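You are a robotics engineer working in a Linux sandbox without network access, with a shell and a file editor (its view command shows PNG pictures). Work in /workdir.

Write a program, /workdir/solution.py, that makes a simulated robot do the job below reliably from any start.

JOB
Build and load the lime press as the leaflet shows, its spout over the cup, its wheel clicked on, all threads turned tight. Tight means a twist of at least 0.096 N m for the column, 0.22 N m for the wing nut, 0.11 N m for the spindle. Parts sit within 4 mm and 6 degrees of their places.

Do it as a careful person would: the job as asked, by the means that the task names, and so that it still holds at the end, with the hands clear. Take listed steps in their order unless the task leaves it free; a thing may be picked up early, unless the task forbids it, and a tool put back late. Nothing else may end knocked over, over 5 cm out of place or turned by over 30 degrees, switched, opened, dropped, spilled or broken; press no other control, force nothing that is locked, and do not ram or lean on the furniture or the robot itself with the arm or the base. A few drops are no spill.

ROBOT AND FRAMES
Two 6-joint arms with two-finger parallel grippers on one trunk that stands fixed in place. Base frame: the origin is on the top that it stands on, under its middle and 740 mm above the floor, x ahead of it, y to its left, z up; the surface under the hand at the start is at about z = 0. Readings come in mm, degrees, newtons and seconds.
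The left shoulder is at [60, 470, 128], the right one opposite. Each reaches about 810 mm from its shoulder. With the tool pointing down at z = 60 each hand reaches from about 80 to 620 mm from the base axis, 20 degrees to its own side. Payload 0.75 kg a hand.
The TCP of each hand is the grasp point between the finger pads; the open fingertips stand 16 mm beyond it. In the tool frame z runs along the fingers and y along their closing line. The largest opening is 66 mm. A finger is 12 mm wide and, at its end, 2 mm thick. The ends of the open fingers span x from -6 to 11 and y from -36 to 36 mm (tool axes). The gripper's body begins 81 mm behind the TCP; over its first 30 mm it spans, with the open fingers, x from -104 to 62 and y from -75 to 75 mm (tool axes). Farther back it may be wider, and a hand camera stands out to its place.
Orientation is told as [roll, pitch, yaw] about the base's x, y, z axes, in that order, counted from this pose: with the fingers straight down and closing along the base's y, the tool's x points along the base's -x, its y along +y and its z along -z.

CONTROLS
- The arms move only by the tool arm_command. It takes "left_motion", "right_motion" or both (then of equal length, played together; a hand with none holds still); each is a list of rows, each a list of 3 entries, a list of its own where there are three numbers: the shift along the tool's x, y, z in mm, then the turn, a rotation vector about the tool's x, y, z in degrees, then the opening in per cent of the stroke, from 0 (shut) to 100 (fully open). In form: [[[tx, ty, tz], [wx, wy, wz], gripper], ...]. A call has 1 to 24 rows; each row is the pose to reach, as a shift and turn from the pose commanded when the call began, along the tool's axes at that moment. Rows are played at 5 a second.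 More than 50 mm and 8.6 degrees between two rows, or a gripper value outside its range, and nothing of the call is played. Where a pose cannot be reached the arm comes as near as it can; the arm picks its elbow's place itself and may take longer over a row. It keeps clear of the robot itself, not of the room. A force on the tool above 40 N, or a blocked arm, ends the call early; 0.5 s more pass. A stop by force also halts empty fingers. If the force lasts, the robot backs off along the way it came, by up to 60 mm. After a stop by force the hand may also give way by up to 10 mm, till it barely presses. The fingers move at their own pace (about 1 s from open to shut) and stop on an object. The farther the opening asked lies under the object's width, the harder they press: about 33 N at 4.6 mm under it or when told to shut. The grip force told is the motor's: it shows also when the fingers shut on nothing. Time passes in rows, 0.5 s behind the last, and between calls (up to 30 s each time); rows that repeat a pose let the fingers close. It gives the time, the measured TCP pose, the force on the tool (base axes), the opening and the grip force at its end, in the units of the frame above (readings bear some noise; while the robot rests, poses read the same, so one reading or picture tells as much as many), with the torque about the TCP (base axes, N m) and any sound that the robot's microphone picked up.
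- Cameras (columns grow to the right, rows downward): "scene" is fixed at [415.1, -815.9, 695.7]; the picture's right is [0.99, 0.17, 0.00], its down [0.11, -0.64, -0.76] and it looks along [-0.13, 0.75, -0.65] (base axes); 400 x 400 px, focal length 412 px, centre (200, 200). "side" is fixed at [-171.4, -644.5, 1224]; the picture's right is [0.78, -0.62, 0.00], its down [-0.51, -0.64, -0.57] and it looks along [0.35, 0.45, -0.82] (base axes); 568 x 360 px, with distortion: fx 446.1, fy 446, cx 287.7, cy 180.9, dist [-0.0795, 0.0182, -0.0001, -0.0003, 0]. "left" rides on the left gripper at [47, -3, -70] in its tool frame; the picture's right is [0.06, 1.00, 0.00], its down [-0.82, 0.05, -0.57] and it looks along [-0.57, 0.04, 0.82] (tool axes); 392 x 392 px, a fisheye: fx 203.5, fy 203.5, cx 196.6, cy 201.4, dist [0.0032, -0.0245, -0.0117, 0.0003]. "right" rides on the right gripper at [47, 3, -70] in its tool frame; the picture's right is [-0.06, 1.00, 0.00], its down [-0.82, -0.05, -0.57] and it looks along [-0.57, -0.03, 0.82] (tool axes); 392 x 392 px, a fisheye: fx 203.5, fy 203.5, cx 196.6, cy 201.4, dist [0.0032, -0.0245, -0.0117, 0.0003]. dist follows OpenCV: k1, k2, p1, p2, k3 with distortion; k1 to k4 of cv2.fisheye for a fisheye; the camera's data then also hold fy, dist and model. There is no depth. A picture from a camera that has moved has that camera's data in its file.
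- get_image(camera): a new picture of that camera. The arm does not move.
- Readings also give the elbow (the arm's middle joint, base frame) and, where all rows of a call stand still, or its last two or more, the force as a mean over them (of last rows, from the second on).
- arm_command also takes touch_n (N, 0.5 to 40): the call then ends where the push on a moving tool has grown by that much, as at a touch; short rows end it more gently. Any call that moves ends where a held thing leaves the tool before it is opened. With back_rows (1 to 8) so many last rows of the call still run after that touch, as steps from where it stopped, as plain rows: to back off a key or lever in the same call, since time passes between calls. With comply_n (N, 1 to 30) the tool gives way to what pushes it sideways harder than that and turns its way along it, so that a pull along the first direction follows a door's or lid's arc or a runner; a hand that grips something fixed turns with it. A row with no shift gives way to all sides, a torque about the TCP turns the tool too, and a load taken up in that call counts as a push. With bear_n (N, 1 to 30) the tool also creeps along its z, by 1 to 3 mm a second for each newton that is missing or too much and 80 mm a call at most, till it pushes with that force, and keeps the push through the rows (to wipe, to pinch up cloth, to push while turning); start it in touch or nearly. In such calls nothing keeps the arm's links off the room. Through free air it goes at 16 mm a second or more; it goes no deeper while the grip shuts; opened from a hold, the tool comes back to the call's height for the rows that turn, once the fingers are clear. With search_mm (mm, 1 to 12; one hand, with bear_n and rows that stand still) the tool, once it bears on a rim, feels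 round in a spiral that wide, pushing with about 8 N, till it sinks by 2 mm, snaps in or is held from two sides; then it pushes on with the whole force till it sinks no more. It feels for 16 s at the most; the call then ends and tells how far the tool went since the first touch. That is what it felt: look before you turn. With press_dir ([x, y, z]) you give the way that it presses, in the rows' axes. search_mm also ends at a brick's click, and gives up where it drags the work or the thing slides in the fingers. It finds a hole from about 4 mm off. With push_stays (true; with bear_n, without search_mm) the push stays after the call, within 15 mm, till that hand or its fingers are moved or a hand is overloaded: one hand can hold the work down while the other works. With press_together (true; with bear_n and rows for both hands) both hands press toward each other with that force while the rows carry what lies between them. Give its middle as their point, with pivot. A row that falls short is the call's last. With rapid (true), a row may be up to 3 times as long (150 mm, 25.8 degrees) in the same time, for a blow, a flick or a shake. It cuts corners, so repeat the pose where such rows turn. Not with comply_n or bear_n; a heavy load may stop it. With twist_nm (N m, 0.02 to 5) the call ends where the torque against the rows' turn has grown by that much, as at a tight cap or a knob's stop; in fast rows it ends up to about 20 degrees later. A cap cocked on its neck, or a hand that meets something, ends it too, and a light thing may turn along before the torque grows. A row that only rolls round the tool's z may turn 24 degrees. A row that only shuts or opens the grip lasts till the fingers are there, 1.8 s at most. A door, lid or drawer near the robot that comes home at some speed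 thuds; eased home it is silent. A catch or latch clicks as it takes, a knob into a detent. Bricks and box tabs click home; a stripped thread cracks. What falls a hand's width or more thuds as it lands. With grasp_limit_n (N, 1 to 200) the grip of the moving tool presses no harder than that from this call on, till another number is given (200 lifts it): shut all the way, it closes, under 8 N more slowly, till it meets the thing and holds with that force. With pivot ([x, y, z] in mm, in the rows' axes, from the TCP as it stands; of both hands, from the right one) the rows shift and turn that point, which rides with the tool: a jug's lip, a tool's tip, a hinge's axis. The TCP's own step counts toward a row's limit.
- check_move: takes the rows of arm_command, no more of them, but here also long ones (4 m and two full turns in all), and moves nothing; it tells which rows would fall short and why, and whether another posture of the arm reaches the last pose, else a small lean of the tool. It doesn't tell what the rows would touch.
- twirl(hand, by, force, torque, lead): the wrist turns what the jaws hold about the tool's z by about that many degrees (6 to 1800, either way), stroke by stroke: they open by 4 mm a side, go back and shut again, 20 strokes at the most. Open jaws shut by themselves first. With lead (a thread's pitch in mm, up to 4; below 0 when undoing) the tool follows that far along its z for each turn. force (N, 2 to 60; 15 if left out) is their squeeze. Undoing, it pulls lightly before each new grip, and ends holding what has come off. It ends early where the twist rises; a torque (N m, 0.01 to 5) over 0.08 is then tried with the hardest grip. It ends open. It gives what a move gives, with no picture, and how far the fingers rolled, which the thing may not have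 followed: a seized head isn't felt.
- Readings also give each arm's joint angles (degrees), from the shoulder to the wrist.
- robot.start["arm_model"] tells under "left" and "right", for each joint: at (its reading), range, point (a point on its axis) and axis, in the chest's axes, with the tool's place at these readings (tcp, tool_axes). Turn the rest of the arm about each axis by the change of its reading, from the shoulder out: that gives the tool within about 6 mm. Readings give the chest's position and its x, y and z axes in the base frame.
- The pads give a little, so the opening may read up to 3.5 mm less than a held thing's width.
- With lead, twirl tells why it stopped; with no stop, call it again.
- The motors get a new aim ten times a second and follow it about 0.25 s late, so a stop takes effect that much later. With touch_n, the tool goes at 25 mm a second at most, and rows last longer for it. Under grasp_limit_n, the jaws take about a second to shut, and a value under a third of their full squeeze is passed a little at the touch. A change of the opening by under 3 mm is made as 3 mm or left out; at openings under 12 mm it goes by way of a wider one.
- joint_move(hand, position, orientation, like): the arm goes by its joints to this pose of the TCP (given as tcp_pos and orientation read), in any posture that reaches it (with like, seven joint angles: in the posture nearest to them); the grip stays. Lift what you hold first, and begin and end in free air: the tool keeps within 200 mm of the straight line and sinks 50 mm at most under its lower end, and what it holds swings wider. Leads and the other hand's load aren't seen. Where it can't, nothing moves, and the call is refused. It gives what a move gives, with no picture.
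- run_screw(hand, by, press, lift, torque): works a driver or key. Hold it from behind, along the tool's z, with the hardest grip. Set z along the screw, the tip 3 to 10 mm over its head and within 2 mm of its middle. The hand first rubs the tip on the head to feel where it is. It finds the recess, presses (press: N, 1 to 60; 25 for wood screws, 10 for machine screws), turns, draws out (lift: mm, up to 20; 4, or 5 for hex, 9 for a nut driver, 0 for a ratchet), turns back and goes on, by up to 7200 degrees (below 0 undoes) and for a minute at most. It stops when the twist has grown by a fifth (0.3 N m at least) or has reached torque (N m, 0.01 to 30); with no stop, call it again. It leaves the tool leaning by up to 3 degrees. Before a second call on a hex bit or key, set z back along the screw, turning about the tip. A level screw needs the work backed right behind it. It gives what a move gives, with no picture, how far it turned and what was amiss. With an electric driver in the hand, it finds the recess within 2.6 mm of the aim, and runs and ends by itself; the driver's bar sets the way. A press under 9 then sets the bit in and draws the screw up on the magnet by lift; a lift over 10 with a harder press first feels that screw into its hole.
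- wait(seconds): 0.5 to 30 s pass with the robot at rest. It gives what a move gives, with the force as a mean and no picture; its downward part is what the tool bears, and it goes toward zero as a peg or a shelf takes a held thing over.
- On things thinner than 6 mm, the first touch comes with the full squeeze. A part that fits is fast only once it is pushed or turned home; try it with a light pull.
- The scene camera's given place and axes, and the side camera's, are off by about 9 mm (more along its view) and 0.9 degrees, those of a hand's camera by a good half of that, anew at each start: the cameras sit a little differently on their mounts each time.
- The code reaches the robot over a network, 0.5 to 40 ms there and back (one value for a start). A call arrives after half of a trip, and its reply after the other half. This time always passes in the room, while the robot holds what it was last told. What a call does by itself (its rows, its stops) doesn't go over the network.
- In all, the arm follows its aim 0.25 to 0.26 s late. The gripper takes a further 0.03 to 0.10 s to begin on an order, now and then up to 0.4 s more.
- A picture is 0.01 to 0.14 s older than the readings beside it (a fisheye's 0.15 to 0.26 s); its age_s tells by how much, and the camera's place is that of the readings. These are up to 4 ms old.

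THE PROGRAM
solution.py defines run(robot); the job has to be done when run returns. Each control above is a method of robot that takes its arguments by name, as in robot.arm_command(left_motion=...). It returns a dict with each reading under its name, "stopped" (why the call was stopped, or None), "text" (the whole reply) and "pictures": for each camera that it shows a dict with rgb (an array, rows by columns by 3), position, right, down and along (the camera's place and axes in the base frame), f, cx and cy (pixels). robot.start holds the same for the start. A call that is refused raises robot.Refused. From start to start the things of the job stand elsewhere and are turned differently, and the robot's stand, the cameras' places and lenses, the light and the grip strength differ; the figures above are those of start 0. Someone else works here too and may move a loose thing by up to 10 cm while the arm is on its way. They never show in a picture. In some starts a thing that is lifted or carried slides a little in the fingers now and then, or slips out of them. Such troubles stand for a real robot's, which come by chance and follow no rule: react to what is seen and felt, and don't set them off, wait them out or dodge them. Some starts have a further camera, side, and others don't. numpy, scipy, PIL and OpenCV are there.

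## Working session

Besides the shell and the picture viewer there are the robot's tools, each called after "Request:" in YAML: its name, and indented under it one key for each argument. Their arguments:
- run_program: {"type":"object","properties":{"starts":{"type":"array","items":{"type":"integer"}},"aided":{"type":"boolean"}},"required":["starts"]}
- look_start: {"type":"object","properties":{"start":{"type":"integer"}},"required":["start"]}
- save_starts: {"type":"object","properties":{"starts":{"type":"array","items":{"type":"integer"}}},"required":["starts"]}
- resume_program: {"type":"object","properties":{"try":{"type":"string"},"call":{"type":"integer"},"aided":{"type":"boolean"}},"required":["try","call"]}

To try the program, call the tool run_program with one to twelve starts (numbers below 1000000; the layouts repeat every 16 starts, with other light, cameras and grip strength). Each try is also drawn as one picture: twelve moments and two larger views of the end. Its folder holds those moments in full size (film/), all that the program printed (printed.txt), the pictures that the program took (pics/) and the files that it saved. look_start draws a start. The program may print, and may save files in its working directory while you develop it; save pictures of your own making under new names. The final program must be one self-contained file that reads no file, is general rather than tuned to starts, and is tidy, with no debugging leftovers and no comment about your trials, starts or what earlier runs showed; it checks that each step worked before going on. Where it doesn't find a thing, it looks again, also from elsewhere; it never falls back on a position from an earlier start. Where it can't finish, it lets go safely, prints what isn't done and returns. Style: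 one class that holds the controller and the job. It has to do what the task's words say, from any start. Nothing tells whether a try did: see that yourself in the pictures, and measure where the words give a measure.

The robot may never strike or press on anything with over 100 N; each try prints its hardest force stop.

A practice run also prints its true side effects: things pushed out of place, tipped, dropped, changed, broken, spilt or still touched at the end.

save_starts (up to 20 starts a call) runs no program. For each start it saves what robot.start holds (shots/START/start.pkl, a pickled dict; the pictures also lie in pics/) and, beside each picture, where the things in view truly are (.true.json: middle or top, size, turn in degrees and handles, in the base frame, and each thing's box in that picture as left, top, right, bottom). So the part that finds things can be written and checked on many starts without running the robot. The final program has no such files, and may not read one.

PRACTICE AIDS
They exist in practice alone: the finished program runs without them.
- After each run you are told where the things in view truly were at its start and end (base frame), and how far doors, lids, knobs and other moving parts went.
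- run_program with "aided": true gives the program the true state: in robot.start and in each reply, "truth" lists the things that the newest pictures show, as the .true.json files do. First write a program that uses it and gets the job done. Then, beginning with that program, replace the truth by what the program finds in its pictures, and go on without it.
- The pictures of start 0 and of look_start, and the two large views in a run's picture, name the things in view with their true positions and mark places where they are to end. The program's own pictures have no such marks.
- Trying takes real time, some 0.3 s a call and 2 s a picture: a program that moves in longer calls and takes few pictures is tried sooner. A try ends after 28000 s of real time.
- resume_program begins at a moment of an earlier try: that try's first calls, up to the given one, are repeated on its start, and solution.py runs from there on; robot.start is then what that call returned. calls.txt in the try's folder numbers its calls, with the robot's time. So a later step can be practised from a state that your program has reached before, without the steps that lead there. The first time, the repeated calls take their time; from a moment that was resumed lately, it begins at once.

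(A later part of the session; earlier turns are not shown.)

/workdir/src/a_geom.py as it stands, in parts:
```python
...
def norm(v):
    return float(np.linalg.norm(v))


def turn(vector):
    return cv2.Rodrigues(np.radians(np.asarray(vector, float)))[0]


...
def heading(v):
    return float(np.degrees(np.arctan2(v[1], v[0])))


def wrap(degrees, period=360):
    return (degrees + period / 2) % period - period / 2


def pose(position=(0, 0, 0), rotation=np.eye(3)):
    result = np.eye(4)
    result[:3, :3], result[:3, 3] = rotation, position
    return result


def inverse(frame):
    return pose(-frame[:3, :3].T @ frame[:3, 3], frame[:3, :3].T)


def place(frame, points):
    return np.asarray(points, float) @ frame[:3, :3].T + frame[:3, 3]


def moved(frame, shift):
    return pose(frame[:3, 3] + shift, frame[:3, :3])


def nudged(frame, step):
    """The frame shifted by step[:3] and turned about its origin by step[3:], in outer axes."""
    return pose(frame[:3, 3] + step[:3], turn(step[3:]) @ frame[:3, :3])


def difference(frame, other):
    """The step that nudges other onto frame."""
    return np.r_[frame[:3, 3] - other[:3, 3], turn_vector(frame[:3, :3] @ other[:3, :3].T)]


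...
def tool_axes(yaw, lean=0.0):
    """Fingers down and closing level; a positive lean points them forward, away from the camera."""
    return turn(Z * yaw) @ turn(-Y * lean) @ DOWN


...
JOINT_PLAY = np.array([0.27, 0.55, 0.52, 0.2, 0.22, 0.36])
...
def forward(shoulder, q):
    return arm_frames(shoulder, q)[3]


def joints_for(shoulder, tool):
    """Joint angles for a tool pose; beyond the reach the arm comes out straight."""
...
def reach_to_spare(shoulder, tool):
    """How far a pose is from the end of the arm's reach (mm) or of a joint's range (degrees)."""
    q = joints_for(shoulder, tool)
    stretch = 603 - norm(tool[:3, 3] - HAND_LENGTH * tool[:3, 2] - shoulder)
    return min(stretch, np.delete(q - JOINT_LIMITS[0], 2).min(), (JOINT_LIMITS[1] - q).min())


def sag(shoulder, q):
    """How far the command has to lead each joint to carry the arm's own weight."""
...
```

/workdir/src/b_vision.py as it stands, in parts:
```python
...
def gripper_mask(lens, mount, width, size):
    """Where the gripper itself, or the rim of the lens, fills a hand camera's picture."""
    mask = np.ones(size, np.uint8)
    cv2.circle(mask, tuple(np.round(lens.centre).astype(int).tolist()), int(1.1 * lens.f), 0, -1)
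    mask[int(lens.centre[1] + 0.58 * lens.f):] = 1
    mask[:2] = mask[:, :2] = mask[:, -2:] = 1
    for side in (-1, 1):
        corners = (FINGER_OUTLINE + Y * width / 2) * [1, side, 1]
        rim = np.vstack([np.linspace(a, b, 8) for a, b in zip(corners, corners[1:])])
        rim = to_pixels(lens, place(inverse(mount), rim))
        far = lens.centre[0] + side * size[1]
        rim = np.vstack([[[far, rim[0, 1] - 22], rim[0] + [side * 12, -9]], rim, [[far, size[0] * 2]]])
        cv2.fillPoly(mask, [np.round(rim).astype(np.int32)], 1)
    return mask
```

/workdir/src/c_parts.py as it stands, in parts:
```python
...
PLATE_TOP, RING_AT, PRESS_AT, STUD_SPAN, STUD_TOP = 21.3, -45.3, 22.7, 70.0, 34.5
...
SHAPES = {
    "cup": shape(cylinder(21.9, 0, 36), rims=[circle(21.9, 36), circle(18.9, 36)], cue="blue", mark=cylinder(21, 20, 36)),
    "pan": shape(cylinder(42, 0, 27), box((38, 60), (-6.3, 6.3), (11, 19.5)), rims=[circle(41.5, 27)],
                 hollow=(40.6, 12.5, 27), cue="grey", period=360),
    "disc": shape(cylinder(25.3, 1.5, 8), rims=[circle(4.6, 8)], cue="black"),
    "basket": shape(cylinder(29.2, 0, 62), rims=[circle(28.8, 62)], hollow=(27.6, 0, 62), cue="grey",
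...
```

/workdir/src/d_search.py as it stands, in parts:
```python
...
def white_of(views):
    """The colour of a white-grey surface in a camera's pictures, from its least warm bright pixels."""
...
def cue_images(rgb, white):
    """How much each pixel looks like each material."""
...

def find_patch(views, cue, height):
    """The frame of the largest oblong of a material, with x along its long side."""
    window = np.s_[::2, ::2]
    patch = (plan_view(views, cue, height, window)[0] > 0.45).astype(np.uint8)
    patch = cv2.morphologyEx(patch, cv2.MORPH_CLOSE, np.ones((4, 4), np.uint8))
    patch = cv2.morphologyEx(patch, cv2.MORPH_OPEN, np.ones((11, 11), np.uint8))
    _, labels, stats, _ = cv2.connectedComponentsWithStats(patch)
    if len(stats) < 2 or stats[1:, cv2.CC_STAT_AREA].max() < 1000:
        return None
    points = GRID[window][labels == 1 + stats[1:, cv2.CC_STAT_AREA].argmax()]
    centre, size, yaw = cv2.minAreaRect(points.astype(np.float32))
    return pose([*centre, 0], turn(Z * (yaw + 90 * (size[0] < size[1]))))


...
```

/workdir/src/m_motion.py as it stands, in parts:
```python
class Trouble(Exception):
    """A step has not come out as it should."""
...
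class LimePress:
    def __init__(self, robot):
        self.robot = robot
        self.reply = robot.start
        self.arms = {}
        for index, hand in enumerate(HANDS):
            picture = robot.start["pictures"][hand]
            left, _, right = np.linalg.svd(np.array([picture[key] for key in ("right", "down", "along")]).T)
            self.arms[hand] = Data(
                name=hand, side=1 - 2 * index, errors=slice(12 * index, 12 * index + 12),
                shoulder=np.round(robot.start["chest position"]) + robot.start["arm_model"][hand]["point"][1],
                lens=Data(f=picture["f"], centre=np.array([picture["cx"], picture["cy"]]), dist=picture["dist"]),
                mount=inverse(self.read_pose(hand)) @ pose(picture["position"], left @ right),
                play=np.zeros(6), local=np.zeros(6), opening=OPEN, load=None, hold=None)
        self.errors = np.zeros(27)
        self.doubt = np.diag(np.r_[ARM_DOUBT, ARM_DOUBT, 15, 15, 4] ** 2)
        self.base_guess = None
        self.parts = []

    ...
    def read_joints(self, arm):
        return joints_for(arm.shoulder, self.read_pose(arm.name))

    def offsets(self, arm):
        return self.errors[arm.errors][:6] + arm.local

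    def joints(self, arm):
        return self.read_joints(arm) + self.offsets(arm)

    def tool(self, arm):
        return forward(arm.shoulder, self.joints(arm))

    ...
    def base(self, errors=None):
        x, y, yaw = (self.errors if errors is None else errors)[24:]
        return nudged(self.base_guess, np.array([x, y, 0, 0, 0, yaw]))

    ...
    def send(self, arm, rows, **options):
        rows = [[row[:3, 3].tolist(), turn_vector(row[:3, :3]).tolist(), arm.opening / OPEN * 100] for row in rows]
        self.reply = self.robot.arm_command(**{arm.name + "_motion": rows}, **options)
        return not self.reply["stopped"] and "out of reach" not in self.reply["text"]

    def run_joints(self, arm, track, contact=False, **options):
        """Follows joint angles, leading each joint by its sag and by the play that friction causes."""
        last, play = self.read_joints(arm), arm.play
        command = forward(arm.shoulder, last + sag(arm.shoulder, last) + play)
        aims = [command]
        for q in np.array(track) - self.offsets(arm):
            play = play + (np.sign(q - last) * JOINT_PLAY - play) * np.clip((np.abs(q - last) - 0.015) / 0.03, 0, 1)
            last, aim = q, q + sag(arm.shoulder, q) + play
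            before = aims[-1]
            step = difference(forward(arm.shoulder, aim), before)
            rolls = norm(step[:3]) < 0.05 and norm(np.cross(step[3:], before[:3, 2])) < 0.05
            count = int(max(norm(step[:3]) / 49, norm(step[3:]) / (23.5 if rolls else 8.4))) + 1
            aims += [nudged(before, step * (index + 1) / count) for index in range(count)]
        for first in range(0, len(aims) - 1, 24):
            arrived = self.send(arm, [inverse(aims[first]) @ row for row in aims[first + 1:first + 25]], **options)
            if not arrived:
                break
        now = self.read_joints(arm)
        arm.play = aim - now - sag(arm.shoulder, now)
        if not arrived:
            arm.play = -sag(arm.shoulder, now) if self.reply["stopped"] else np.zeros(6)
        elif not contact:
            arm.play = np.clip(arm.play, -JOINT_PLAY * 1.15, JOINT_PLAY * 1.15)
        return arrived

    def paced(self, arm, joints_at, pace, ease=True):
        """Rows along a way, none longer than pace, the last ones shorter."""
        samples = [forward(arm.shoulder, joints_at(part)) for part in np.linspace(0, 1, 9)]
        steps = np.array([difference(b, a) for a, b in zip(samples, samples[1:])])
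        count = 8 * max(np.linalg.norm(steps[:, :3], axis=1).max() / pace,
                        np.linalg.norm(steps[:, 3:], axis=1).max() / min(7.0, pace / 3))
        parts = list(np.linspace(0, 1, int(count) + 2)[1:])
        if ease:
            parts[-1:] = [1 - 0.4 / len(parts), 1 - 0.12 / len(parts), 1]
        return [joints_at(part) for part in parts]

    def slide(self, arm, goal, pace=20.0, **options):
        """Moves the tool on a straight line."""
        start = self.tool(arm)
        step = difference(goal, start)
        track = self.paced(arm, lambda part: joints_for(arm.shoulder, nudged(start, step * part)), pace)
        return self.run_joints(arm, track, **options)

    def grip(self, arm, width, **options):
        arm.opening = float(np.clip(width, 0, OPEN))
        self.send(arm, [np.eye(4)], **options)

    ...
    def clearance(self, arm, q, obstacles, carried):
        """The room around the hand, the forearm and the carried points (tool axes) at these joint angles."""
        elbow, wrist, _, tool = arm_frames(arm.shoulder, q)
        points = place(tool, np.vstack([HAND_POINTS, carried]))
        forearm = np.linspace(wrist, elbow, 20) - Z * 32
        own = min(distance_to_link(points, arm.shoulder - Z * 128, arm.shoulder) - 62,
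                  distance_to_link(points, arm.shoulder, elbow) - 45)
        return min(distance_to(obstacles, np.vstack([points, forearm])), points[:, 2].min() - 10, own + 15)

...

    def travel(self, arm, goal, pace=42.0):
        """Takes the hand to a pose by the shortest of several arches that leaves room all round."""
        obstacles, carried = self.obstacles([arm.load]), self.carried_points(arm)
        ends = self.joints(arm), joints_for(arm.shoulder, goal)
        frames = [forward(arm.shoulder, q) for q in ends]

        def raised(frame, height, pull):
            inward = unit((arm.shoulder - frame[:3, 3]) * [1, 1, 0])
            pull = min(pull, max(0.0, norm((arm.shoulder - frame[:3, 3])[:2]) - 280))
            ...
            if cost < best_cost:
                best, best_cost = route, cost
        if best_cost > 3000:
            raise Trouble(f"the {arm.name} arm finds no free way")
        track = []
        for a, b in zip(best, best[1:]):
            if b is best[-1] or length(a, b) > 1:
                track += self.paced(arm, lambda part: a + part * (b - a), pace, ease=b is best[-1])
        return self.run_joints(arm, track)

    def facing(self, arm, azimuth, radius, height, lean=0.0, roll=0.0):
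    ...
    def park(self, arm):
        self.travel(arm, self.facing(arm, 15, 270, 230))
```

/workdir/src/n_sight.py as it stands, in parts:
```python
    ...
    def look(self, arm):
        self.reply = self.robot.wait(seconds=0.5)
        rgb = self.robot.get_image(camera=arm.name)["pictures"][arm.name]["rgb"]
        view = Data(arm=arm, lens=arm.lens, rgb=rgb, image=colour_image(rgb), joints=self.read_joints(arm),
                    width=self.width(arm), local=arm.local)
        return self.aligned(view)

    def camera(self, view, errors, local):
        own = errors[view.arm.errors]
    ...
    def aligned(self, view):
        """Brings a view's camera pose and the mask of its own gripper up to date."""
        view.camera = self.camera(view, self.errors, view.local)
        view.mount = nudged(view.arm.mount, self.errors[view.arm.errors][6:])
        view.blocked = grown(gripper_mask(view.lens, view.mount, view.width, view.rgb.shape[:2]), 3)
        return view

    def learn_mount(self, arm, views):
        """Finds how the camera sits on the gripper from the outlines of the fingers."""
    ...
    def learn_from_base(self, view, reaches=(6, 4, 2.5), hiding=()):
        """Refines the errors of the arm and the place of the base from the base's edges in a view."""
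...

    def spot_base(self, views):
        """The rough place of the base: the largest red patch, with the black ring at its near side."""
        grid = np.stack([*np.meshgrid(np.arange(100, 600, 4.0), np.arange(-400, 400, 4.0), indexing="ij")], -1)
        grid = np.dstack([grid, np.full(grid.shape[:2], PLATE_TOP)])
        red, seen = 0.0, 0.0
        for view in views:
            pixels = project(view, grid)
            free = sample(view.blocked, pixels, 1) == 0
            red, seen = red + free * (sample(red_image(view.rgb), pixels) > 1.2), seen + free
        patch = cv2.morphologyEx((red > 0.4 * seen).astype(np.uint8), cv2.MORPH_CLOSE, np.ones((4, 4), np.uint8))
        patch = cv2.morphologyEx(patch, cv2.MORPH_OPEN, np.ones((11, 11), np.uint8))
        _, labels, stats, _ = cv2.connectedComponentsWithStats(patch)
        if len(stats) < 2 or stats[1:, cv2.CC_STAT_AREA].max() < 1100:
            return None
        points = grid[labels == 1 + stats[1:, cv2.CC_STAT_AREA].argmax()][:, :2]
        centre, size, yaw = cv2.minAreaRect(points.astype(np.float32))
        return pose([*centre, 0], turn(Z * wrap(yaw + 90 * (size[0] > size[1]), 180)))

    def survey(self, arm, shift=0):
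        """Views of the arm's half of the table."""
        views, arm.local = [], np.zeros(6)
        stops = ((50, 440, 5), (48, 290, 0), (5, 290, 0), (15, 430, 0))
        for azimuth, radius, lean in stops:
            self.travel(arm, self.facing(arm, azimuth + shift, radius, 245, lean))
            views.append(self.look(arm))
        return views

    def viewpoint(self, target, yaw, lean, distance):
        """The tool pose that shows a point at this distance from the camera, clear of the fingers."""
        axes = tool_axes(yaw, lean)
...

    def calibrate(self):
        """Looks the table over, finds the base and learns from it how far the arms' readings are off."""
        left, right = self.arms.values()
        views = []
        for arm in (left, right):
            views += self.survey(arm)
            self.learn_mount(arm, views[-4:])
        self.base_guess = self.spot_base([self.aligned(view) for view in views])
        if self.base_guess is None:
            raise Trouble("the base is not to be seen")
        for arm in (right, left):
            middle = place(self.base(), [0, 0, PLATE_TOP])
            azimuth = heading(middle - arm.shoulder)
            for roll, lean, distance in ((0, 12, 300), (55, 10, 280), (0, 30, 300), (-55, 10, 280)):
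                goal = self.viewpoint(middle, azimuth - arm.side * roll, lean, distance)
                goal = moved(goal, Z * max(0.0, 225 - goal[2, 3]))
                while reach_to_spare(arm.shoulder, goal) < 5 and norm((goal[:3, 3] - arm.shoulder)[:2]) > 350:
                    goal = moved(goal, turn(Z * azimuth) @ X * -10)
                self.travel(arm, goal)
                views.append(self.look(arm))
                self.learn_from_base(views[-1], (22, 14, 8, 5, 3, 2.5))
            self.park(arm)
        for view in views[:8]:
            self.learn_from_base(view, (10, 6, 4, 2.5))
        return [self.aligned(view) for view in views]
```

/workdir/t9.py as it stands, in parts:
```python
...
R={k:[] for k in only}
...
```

View /workdir/v/a.png

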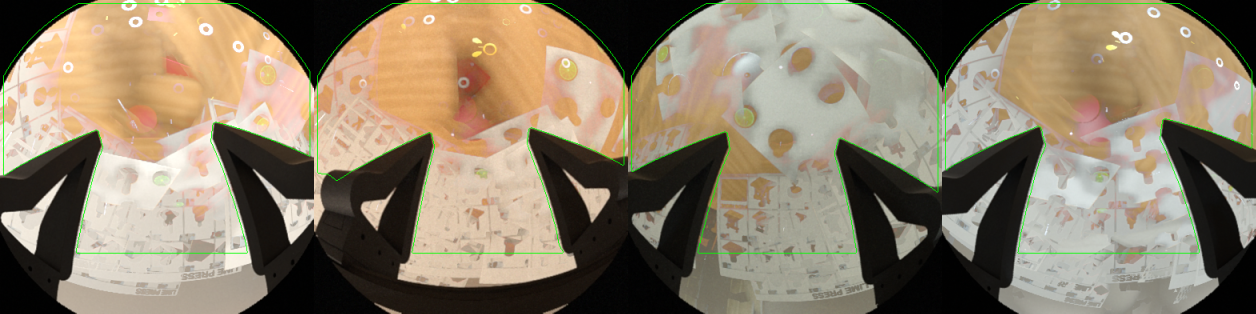

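```bash
cd /workdir
python3 - <<'E'
s=open('/workdir/src/b_vision.py').read()
s=s.replace("rim = np.vstack([[[far, rim[0, 1] - 22], rim[0] + [side * 12, -9]], rim, [[far, size[0] * 2]]])","rim = np.vstack([[[far, rim[2, 1] - 12], rim[2] + [side * 25, -8]], rim[2:], [[far, size[0] * 2]]])")
open('/workdir/src/b_vision.py','w').write(s)
s=open('/workdir/src/d_search.py').read()
s=s.replace("cv2.MORPH_CLOSE, np.ones((4, 4), np.uint8))","cv2.MORPH_CLOSE, np.ones((closing, closing), np.uint8))").replace("def find_patch(views, cue, height):","def find_patch(views, cue, height, closing):")
s=s.replace("""    patch = cv2.morphologyEx(patch, cv2.MORPH_CLOSE""","""    patch = cv2.morphologyEx(patch, cv2.MORPH_OPEN, np.ones((3, 3), np.uint8))
    patch = cv2.morphologyEx(patch, cv2.MORPH_CLOSE""")
open('/workdir/src/d_search.py','w').write(s)
s=open('/workdir/src/m_motion.py').read()
a=s.index("    def run_joints(");b=s.index("    def paced(")
s=s[:a]+'''    def run_joints(self, arm, track, contact=False, **options):
        """Follows joint angles, leading each joint by its sag and by the play that friction causes."""
        start = last = self.read_joints(arm)
        play, heading_for = arm.play, np.zeros(6)
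        aims = [forward(arm.shoulder, last + sag(arm.shoulder, last) + play)]
        limit = 3 if options.get("rapid") else 1
        for q in np.array(track) - self.offsets(arm):
            heading_for = np.where(np.abs(q - last) > 0.02, np.sign(q - last), heading_for)
            play = np.where(heading_for != 0, heading_for * arm.band, play)
            last, aim = q, q + sag(arm.shoulder, q) + play
            before = aims[-1]
            step = difference(forward(arm.shoulder, aim), before)
            count = int(max(norm(step[:3]) / 49, norm(step[3:]) / 8.4) / limit) + 1
            aims += [nudged(before, step * (index + 1) / count) for index in range(count)]
        for first in range(0, len(aims) - 1, 24):
            arrived = self.send(arm, [inverse(aims[first]) @ row for row in aims[first + 1:first + 25]], **options)
            if not arrived:
                break
        now = self.read_joints(arm)
        lead = aim - now - sag(arm.shoulder, now)
        if not arrived:
            arm.play = -sag(arm.shoulder, now) if self.reply["stopped"] else np.zeros(6)
        elif contact:
            arm.play = lead
        else:
            sliding = (heading_for != 0) & ((np.abs(now - start) > 0.03) | (np.ptp(track, axis=0) > 0.4))
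            arm.play = np.where(sliding, play, np.clip(lead, -1.3 * arm.band, 1.3 * arm.band))
        return arrived

'''+s[b:]
s=s.replace("play=np.zeros(6), local","play=np.zeros(6), band=JOINT_PLAY.copy(), white=None, local")
s=s.replace("min(7.0, pace / 3))","min(15.0, pace / 3))").replace("        return self.run_joints(arm, track)\n","        return self.run_joints(arm, track, rapid=True)\n").replace("def travel(self, arm, goal, pace=42.0):","def travel(self, arm, goal, pace=48.0):")
s=s.replace("points[:, 2].min() - 10, own","points[:, 2].min(), own")
open('/workdir/src/m_motion.py','w').write(s)
s=open('/workdir/src/n_sight.py').read()
a=s.index("    def spot_base(");b=s.index("    def survey(")
s=s[:a]+s[b:]
s=s.replace("""        return self.aligned(view)

    def camera""","""        if arm.white is not None:
            view.cues = cue_images(rgb, arm.white)
        return self.aligned(view)

    def camera""")
s=s.replace("stops = ((50, 440, 5), (48, 290, 0), (5, 290, 0), (15, 430, 0))","stops = ((48, 440, 8), (46, 290, 0), (14, 290, 0), (20, 440, 5))")
a=s.index("    def calibrate(")
s=s[:a]+'''    def calibrate(self):
        """Looks the table over, finds the base and learns from it how far the arms' readings are off."""
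        left, right = self.arms.values()
        views = []
        for arm in (left, right):
            own = self.survey(arm)
            self.learn_mount(arm, own)
            arm.white = white_of([self.aligned(view) for view in own])
            for view in own:
                view.cues = cue_images(view.rgb, arm.white)
            views += own
        patch = find_patch(views, "red", PLATE_TOP, 4)
        if patch is None:
            raise Trouble("the base is not to be seen")
        self.base_guess = pose(patch[:3, 3], turn(Z * wrap(heading(patch[:3, 1]), 180)))
        for arm in (right, left):
            for roll, lean, distance in ((0, 12, 300), (55, 10, 280), (0, 30, 300)):
                views.append(self.view_base(arm, roll, lean, distance, 225))
            self.park(arm)
        for view in views[:8]:
            self.learn_from_base(view, (10, 6, 4, 2.5))
        return [self.aligned(view) for view in views]

    def view_base(self, arm, roll, lean, distance, lowest):
        middle = place(self.base(), [0, 0, PLATE_TOP])
        azimuth = heading(middle - arm.shoulder)
        goal = self.viewpoint(middle, azimuth - arm.side * roll, lean, distance)
        goal = moved(goal, Z * max(0.0, lowest - goal[2, 3]))
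        while reach_to_spare(arm.shoulder, goal) < 5 and norm((goal[:3, 3] - arm.shoulder)[:2]) > 350:
            goal = moved(goal, turn(Z * azimuth) @ X * -10)
        self.travel(arm, goal)
        view = self.look(arm)
        self.learn_from_base(view, (22, 14, 8, 5, 3, 2.5))
        return view
'''
open('/workdir/src/n_sight.py','w').write(s)
E
cat > ex.py <<'E'
def experiment(c):
    np.set_printoptions(precision=2)
    views=c.calibrate(); left,right=c.arms.values(); print('t',c.reply['time'],c.errors)
    for t in TRUTH['column']: c.parts.append(Data(kind='column',shape=SHAPES['column'],frame=pose(np.array(t['centre'])-Z*84+[5,4,0])))
    for arm in (left,right):
        for roll,lean,d in ((0,25,170),(50,5,170),(-50,5,170),(0,-10,170)): c.view_base(arm,roll,lean,d,100)
        if arm is left: c.park(arm)
    print('t',c.reply['time'],c.errors)
    arm=right; P=place(c.base(),[PRESS_AT,0,60]); az=heading(P-arm.shoulder); T=pose(P+Z*30,tool_axes(az,0))
    c.travel(arm,moved(T,Z*20)); c.grip(arm,0); rng=np.random.default_rng(0); R=turn(Z*az)
    def err(T): d=difference(c.tool(arm),T); return np.r_[R.T@d[:3],d[3:]]
    def jerr(T): return c.joints(arm)-joints_for(arm.shoulder,T)
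    c.slide(arm,T); print('first',err(T),jerr(T))
    for i in range(6):
        T=moved(T,[*rng.normal(size=2)*1.0,0]); q=lambda T:joints_for(arm.shoulder,T)
        c.run_joints(arm,[q(moved(T,Z*h)) for h in (3,6,6,4,2,1,.3,0)]); print('poke',err(T),jerr(T))
    for i in range(6):
        T=moved(T,[*rng.normal(size=2)*.7,-1]); c.slide(arm,T,3); print('step',err(T),jerr(T))
    for h in np.arange(20,5,-2.):
        G=pose(P+Z*h,T[:3,:3]); c.run_joints(arm,[q(G)]*3,contact=h<19); print('down',h,c.tool(arm)[:3,3]-P,c.reply['right_ft_force'],c.reply['right_moment'],arm.play)
    for d in (X,Y):
      for k in (2,5,10,0):
        c.run_joints(arm,[q(moved(G,R@d*k))]*3,contact=True); print('side',d*k,R.T@(c.tool(arm)[:3,3]-P),R.T@c.reply['right_ft_force'],arm.play)
    c.slide(arm,moved(T,Z*20)); print(err(moved(T,Z*20)))
    c.grip(arm,66); T=pose(place(c.base(),[-130,-60,40]),T[:3,:3]); c.travel(arm,T)
    for h in np.arange(20,9,-2.):
        G=pose([*T[:2,3],h],T[:3,:3]); c.slide(arm,G,5,contact=h<19); print('table',h,c.tool(arm)[2,3].round(1),c.reply['right_ft_force'])
    c.slide(arm,T)
E
./build.sh ex.py
```

```text
(no output)
```

Request:
run_program:
  starts: [0]
  aided: true

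```text
start 0: the program ran to its end; ended at 131 s after 110 calls; force stops 0; side effects: none; picture: runs/010_start0/film.png
truly, at the start (base frame, mm): red press base middle [306.0, -30.0, 30.0], turned -90.0 degrees; blue juice cup middle [201.0, 385.0, 18.0], turned -132.0 degrees; juice pan middle [424.0, 347.0, 21.0], turned -123.0 degrees; black drain disc middle [278.0, 328.0, 14.0], turned -166.0 degrees; steel basket middle [445.0, 132.0, 41.0], turned 180.0 degrees; lime slice middle [122.0, 271.0, 6.0], turned -13.0 degrees; lime slice middle [226.0, 148.0, 16.0], turned 130.0 degrees; wooden plunger middle [313.0, 165.0, 38.0], turned -90.0 degrees; red crossbar middle [349.0, -286.0, 31.0], turned -89.0 degrees; washer middle [282.0, -199.0, 22.0], turned -89.0 degrees; washer middle [222.0, -200.0, 22.0], turned -89.0 degrees; column middle [418.0, -201.0, 94.0], turned -89.0 degrees; wing nut middle [387.0, -327.0, 18.0], turned 55.0 degrees; column middle [418.0, -260.0, 94.0], turned -89.0 degrees; wing nut middle [192.0, -387.0, 18.0], turned -53.0 degrees; spindle middle [544.0, -387.0, 12.0], turned -58.0 degrees
truly, at the end (base frame, mm): red press base middle [306.0, -30.0, 30.0], turned -90.0 degrees; blue juice cup middle [201.0, 385.0, 18.0], turned -132.0 degrees; juice pan middle [424.0, 347.0, 21.0], turned -123.0 degrees; black drain disc middle [278.0, 328.0, 14.0], turned -166.0 degrees; steel basket middle [445.0, 132.0, 41.0], turned 180.0 degrees; lime slice middle [122.0, 271.0, 6.0], turned -13.0 degrees; lime slice middle [226.0, 148.0, 16.0], turned 130.0 degrees; wooden plunger middle [313.0, 165.0, 38.0], turned -90.0 degrees; red crossbar middle [349.0, -286.0, 31.0], turned -89.0 degrees; washer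 middle [282.0, -199.0, 22.0], turned -89.0 degrees; washer middle [222.0, -200.0, 22.0], turned -89.0 degrees; column middle [418.0, -201.0, 94.0], turned -89.0 degrees; wing nut middle [387.0, -327.0, 18.0], turned 55.0 degrees; column middle [418.0, -260.0, 94.0], turned -89.0 degrees; wing nut middle [192.0, -387.0, 18.0], turned -53.0 degrees; spindle middle [544.0, -387.0, 12.0], turned -58.0 degrees
7]
poke [-0.59  0.21 -2.65 -0.32 -0.26  0.02] [ 0.17  0.07  0.38 -0.39 -0.32  0.22]
poke [1.04 0.18 1.84 0.38 0.14 0.11] [-0.1  -0.02 -0.32  0.32  0.09 -0.25]
step [-1.03 -0.72 -3.42 -0.26  0.04  0.08] [-0.04  0.09  0.5  -0.1  -0.34 -0.1 ]
step [-0.45  0.66 -1.   -0.19  0.04 -0.42] [ 0.1   0.08  0.05 -0.06  0.05  0.52]
step [ 0.02  0.49  0.24  0.08 -0.14  0.06] [ 0.08 -0.12  0.16 -0.08 -0.18  0.04]
step [ 0.06 -0.    3.6   0.27 -0.04  0.37] [-0.04 -0.33 -0.11  0.11  0.19 -0.43]
step [ 1.73  0.16  3.64  0.12 -0.5   0.4 ] [ 0.16 -0.03 -0.65 -0.37  0.32 -0.18]
step [-1.13  0.09 -2.72  0.05  0.46 -0.38] [-0.15  0.    0.52  0.43 -0.33  0.15]
down 20.0 [ 1.4   0.23 21.4 ] [-1.0, -4.5, -0.5] [-0.01, 0.04, -0.06] [-0.27  0.55 -0.52 -0.2  -0.22 -0.36]
down 18.0 [-1.26 -0.51 17.65] [-0.6, -1.2, 1.1] [0.04, -0.02, 0.07] [-0.25  0.57  0.41 -0.09 -0.4   0.34]
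down 16.0 [-1.26 -0.61 17.45] [-0.3, -2.6, 4.7] [0.05, -0.02, 0.02] [ 0.3   0.68  0.58 -0.49 -0.67  0.43]
down 14.0 [-1.27 -0.72 17.43] [0.0, -0.3, 10.4] [-0.07, 0.06, -0.01] [ 0.27  0.78  0.77 -0.39 -0.97  0.3 ]
down 12.0 [-1.27 -0.62 17.45] [-0.8, -0.9, 11.9] [-0.05, 0.08, -0.07] [ 0.25  0.95  0.87 -0.38 -1.12 -0.14]
down 10.0 [-1.26 -0.62 17.48] [-0.7, -2.2, 12.0] [-0.07, 0.12, 0.05] [ 0.24  1.2   0.81 -0.39 -1.12  0.57]
down 8.0 [-1.26 -0.62 17.48] [-2.5, -3.6, 14.5] [-0.19, 0.15, 0.02] [ 0.23  1.3   1.03 -0.39 -1.43  0.57]
down 6.0 [-1.25 -0.72 17.51] [-2.3, -4.1, 17.2] [-0.27, 0.23, 0.03] [ 0.23  1.58  0.94 -0.4  -1.41  0.57]
side [2. 0. 0.] [-0.67  0.84 17.48] [-15.26  -0.04  13.  ] [ 0.18  1.81 -0.53 -0.3  -1.32  0.41]
side [5. 0. 0.] [ 2.72  1.04 17.49] [-16.09   0.16  12.8 ] [-0.34  1.72 -0.38 -0.31 -1.39  0.42]
side [10.  0.  0.] [ 8.23  1.01 17.41] [-15.27   0.54  11.8 ] [-0.34  1.58 -0.16 -0.32 -1.46  0.38]
side [0. 0. 0.] [ 3.53  0.62 17.53] [7.17 0.2  7.6 ] [-0.28  0.49  0.91 -0.37  0.01  0.39]
side [0. 2. 0.] [ 3.13  0.5  17.61] [ 5.02 -0.89 12.  ] [ 0.46  1.69  0.76 -0.26  0.5   0.46]
side [0. 5. 0.] [ 3.13  0.5  17.61] [ 2.8  -1.68 10.4 ] [ 0.79  1.68  0.76 -0.27  0.49  0.59]
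side [ 0. 10.  0.] [ 2.66  0.86 17.63] [ 1.38 -2.79 11.2 ] [1.19 1.71 0.71 0.03 0.39 0.54]
side [0. 0. 0.] [ 2.56  1.07 17.63] [ 2.15  0.51 10.9 ] [-0.26  1.66  0.8  -0.15  0.29  0.03]
[-1.24  1.07 -2.67 -0.61  0.28  0.15]
table 20.0 19.6 [-0.7, 0.6, 1.5]
table 18.0 17.1 [0.3, -0.5, 0.6]
table 16.0 17.0 [-2.7, -1.4, 6.6]
table 14.0 17.0 [-1.0, -0.6, 11.9]
table 12.0 17.0 [-2.1, -2.9, 14.5]
table 10.0 17.0 [-2.5, -4.2, 18.0]
```

```bash
cd /workdir; ls; wc -l src/*.py; cat build.sh
```

```text
__pycache__
build.sh
cal1.pkl
dev.py
dims.py
ex.py
exlib.py
fit0.py
kin.py
nuis.pkl
pics
runs
shots
solution.py
src
start0
t1.py
t2.py
t3.py
t4.py
t5.py
t5b.py
t6.py
t7.py
t8.py
t9.py
truthlib.py
v
vis.py
  145 src/a_geom.py
  229 src/b_vision.py
  117 src/c_parts.py
  139 src/d_search.py
  191 src/m_motion.py
  104 src/n_sight.py
   35 src/x_dbg.py
  960 total
#!/bin/bash
# build.sh [experiment file]
cd /workdir; if [ -n "$1" ]; then cat src/[a-w]_*.py src/x_dbg.py $1 > solution.py; else cat src/[a-w]_*.py src/z_*.py > solution.py; fi; python3 -m py_compile solution.py
```

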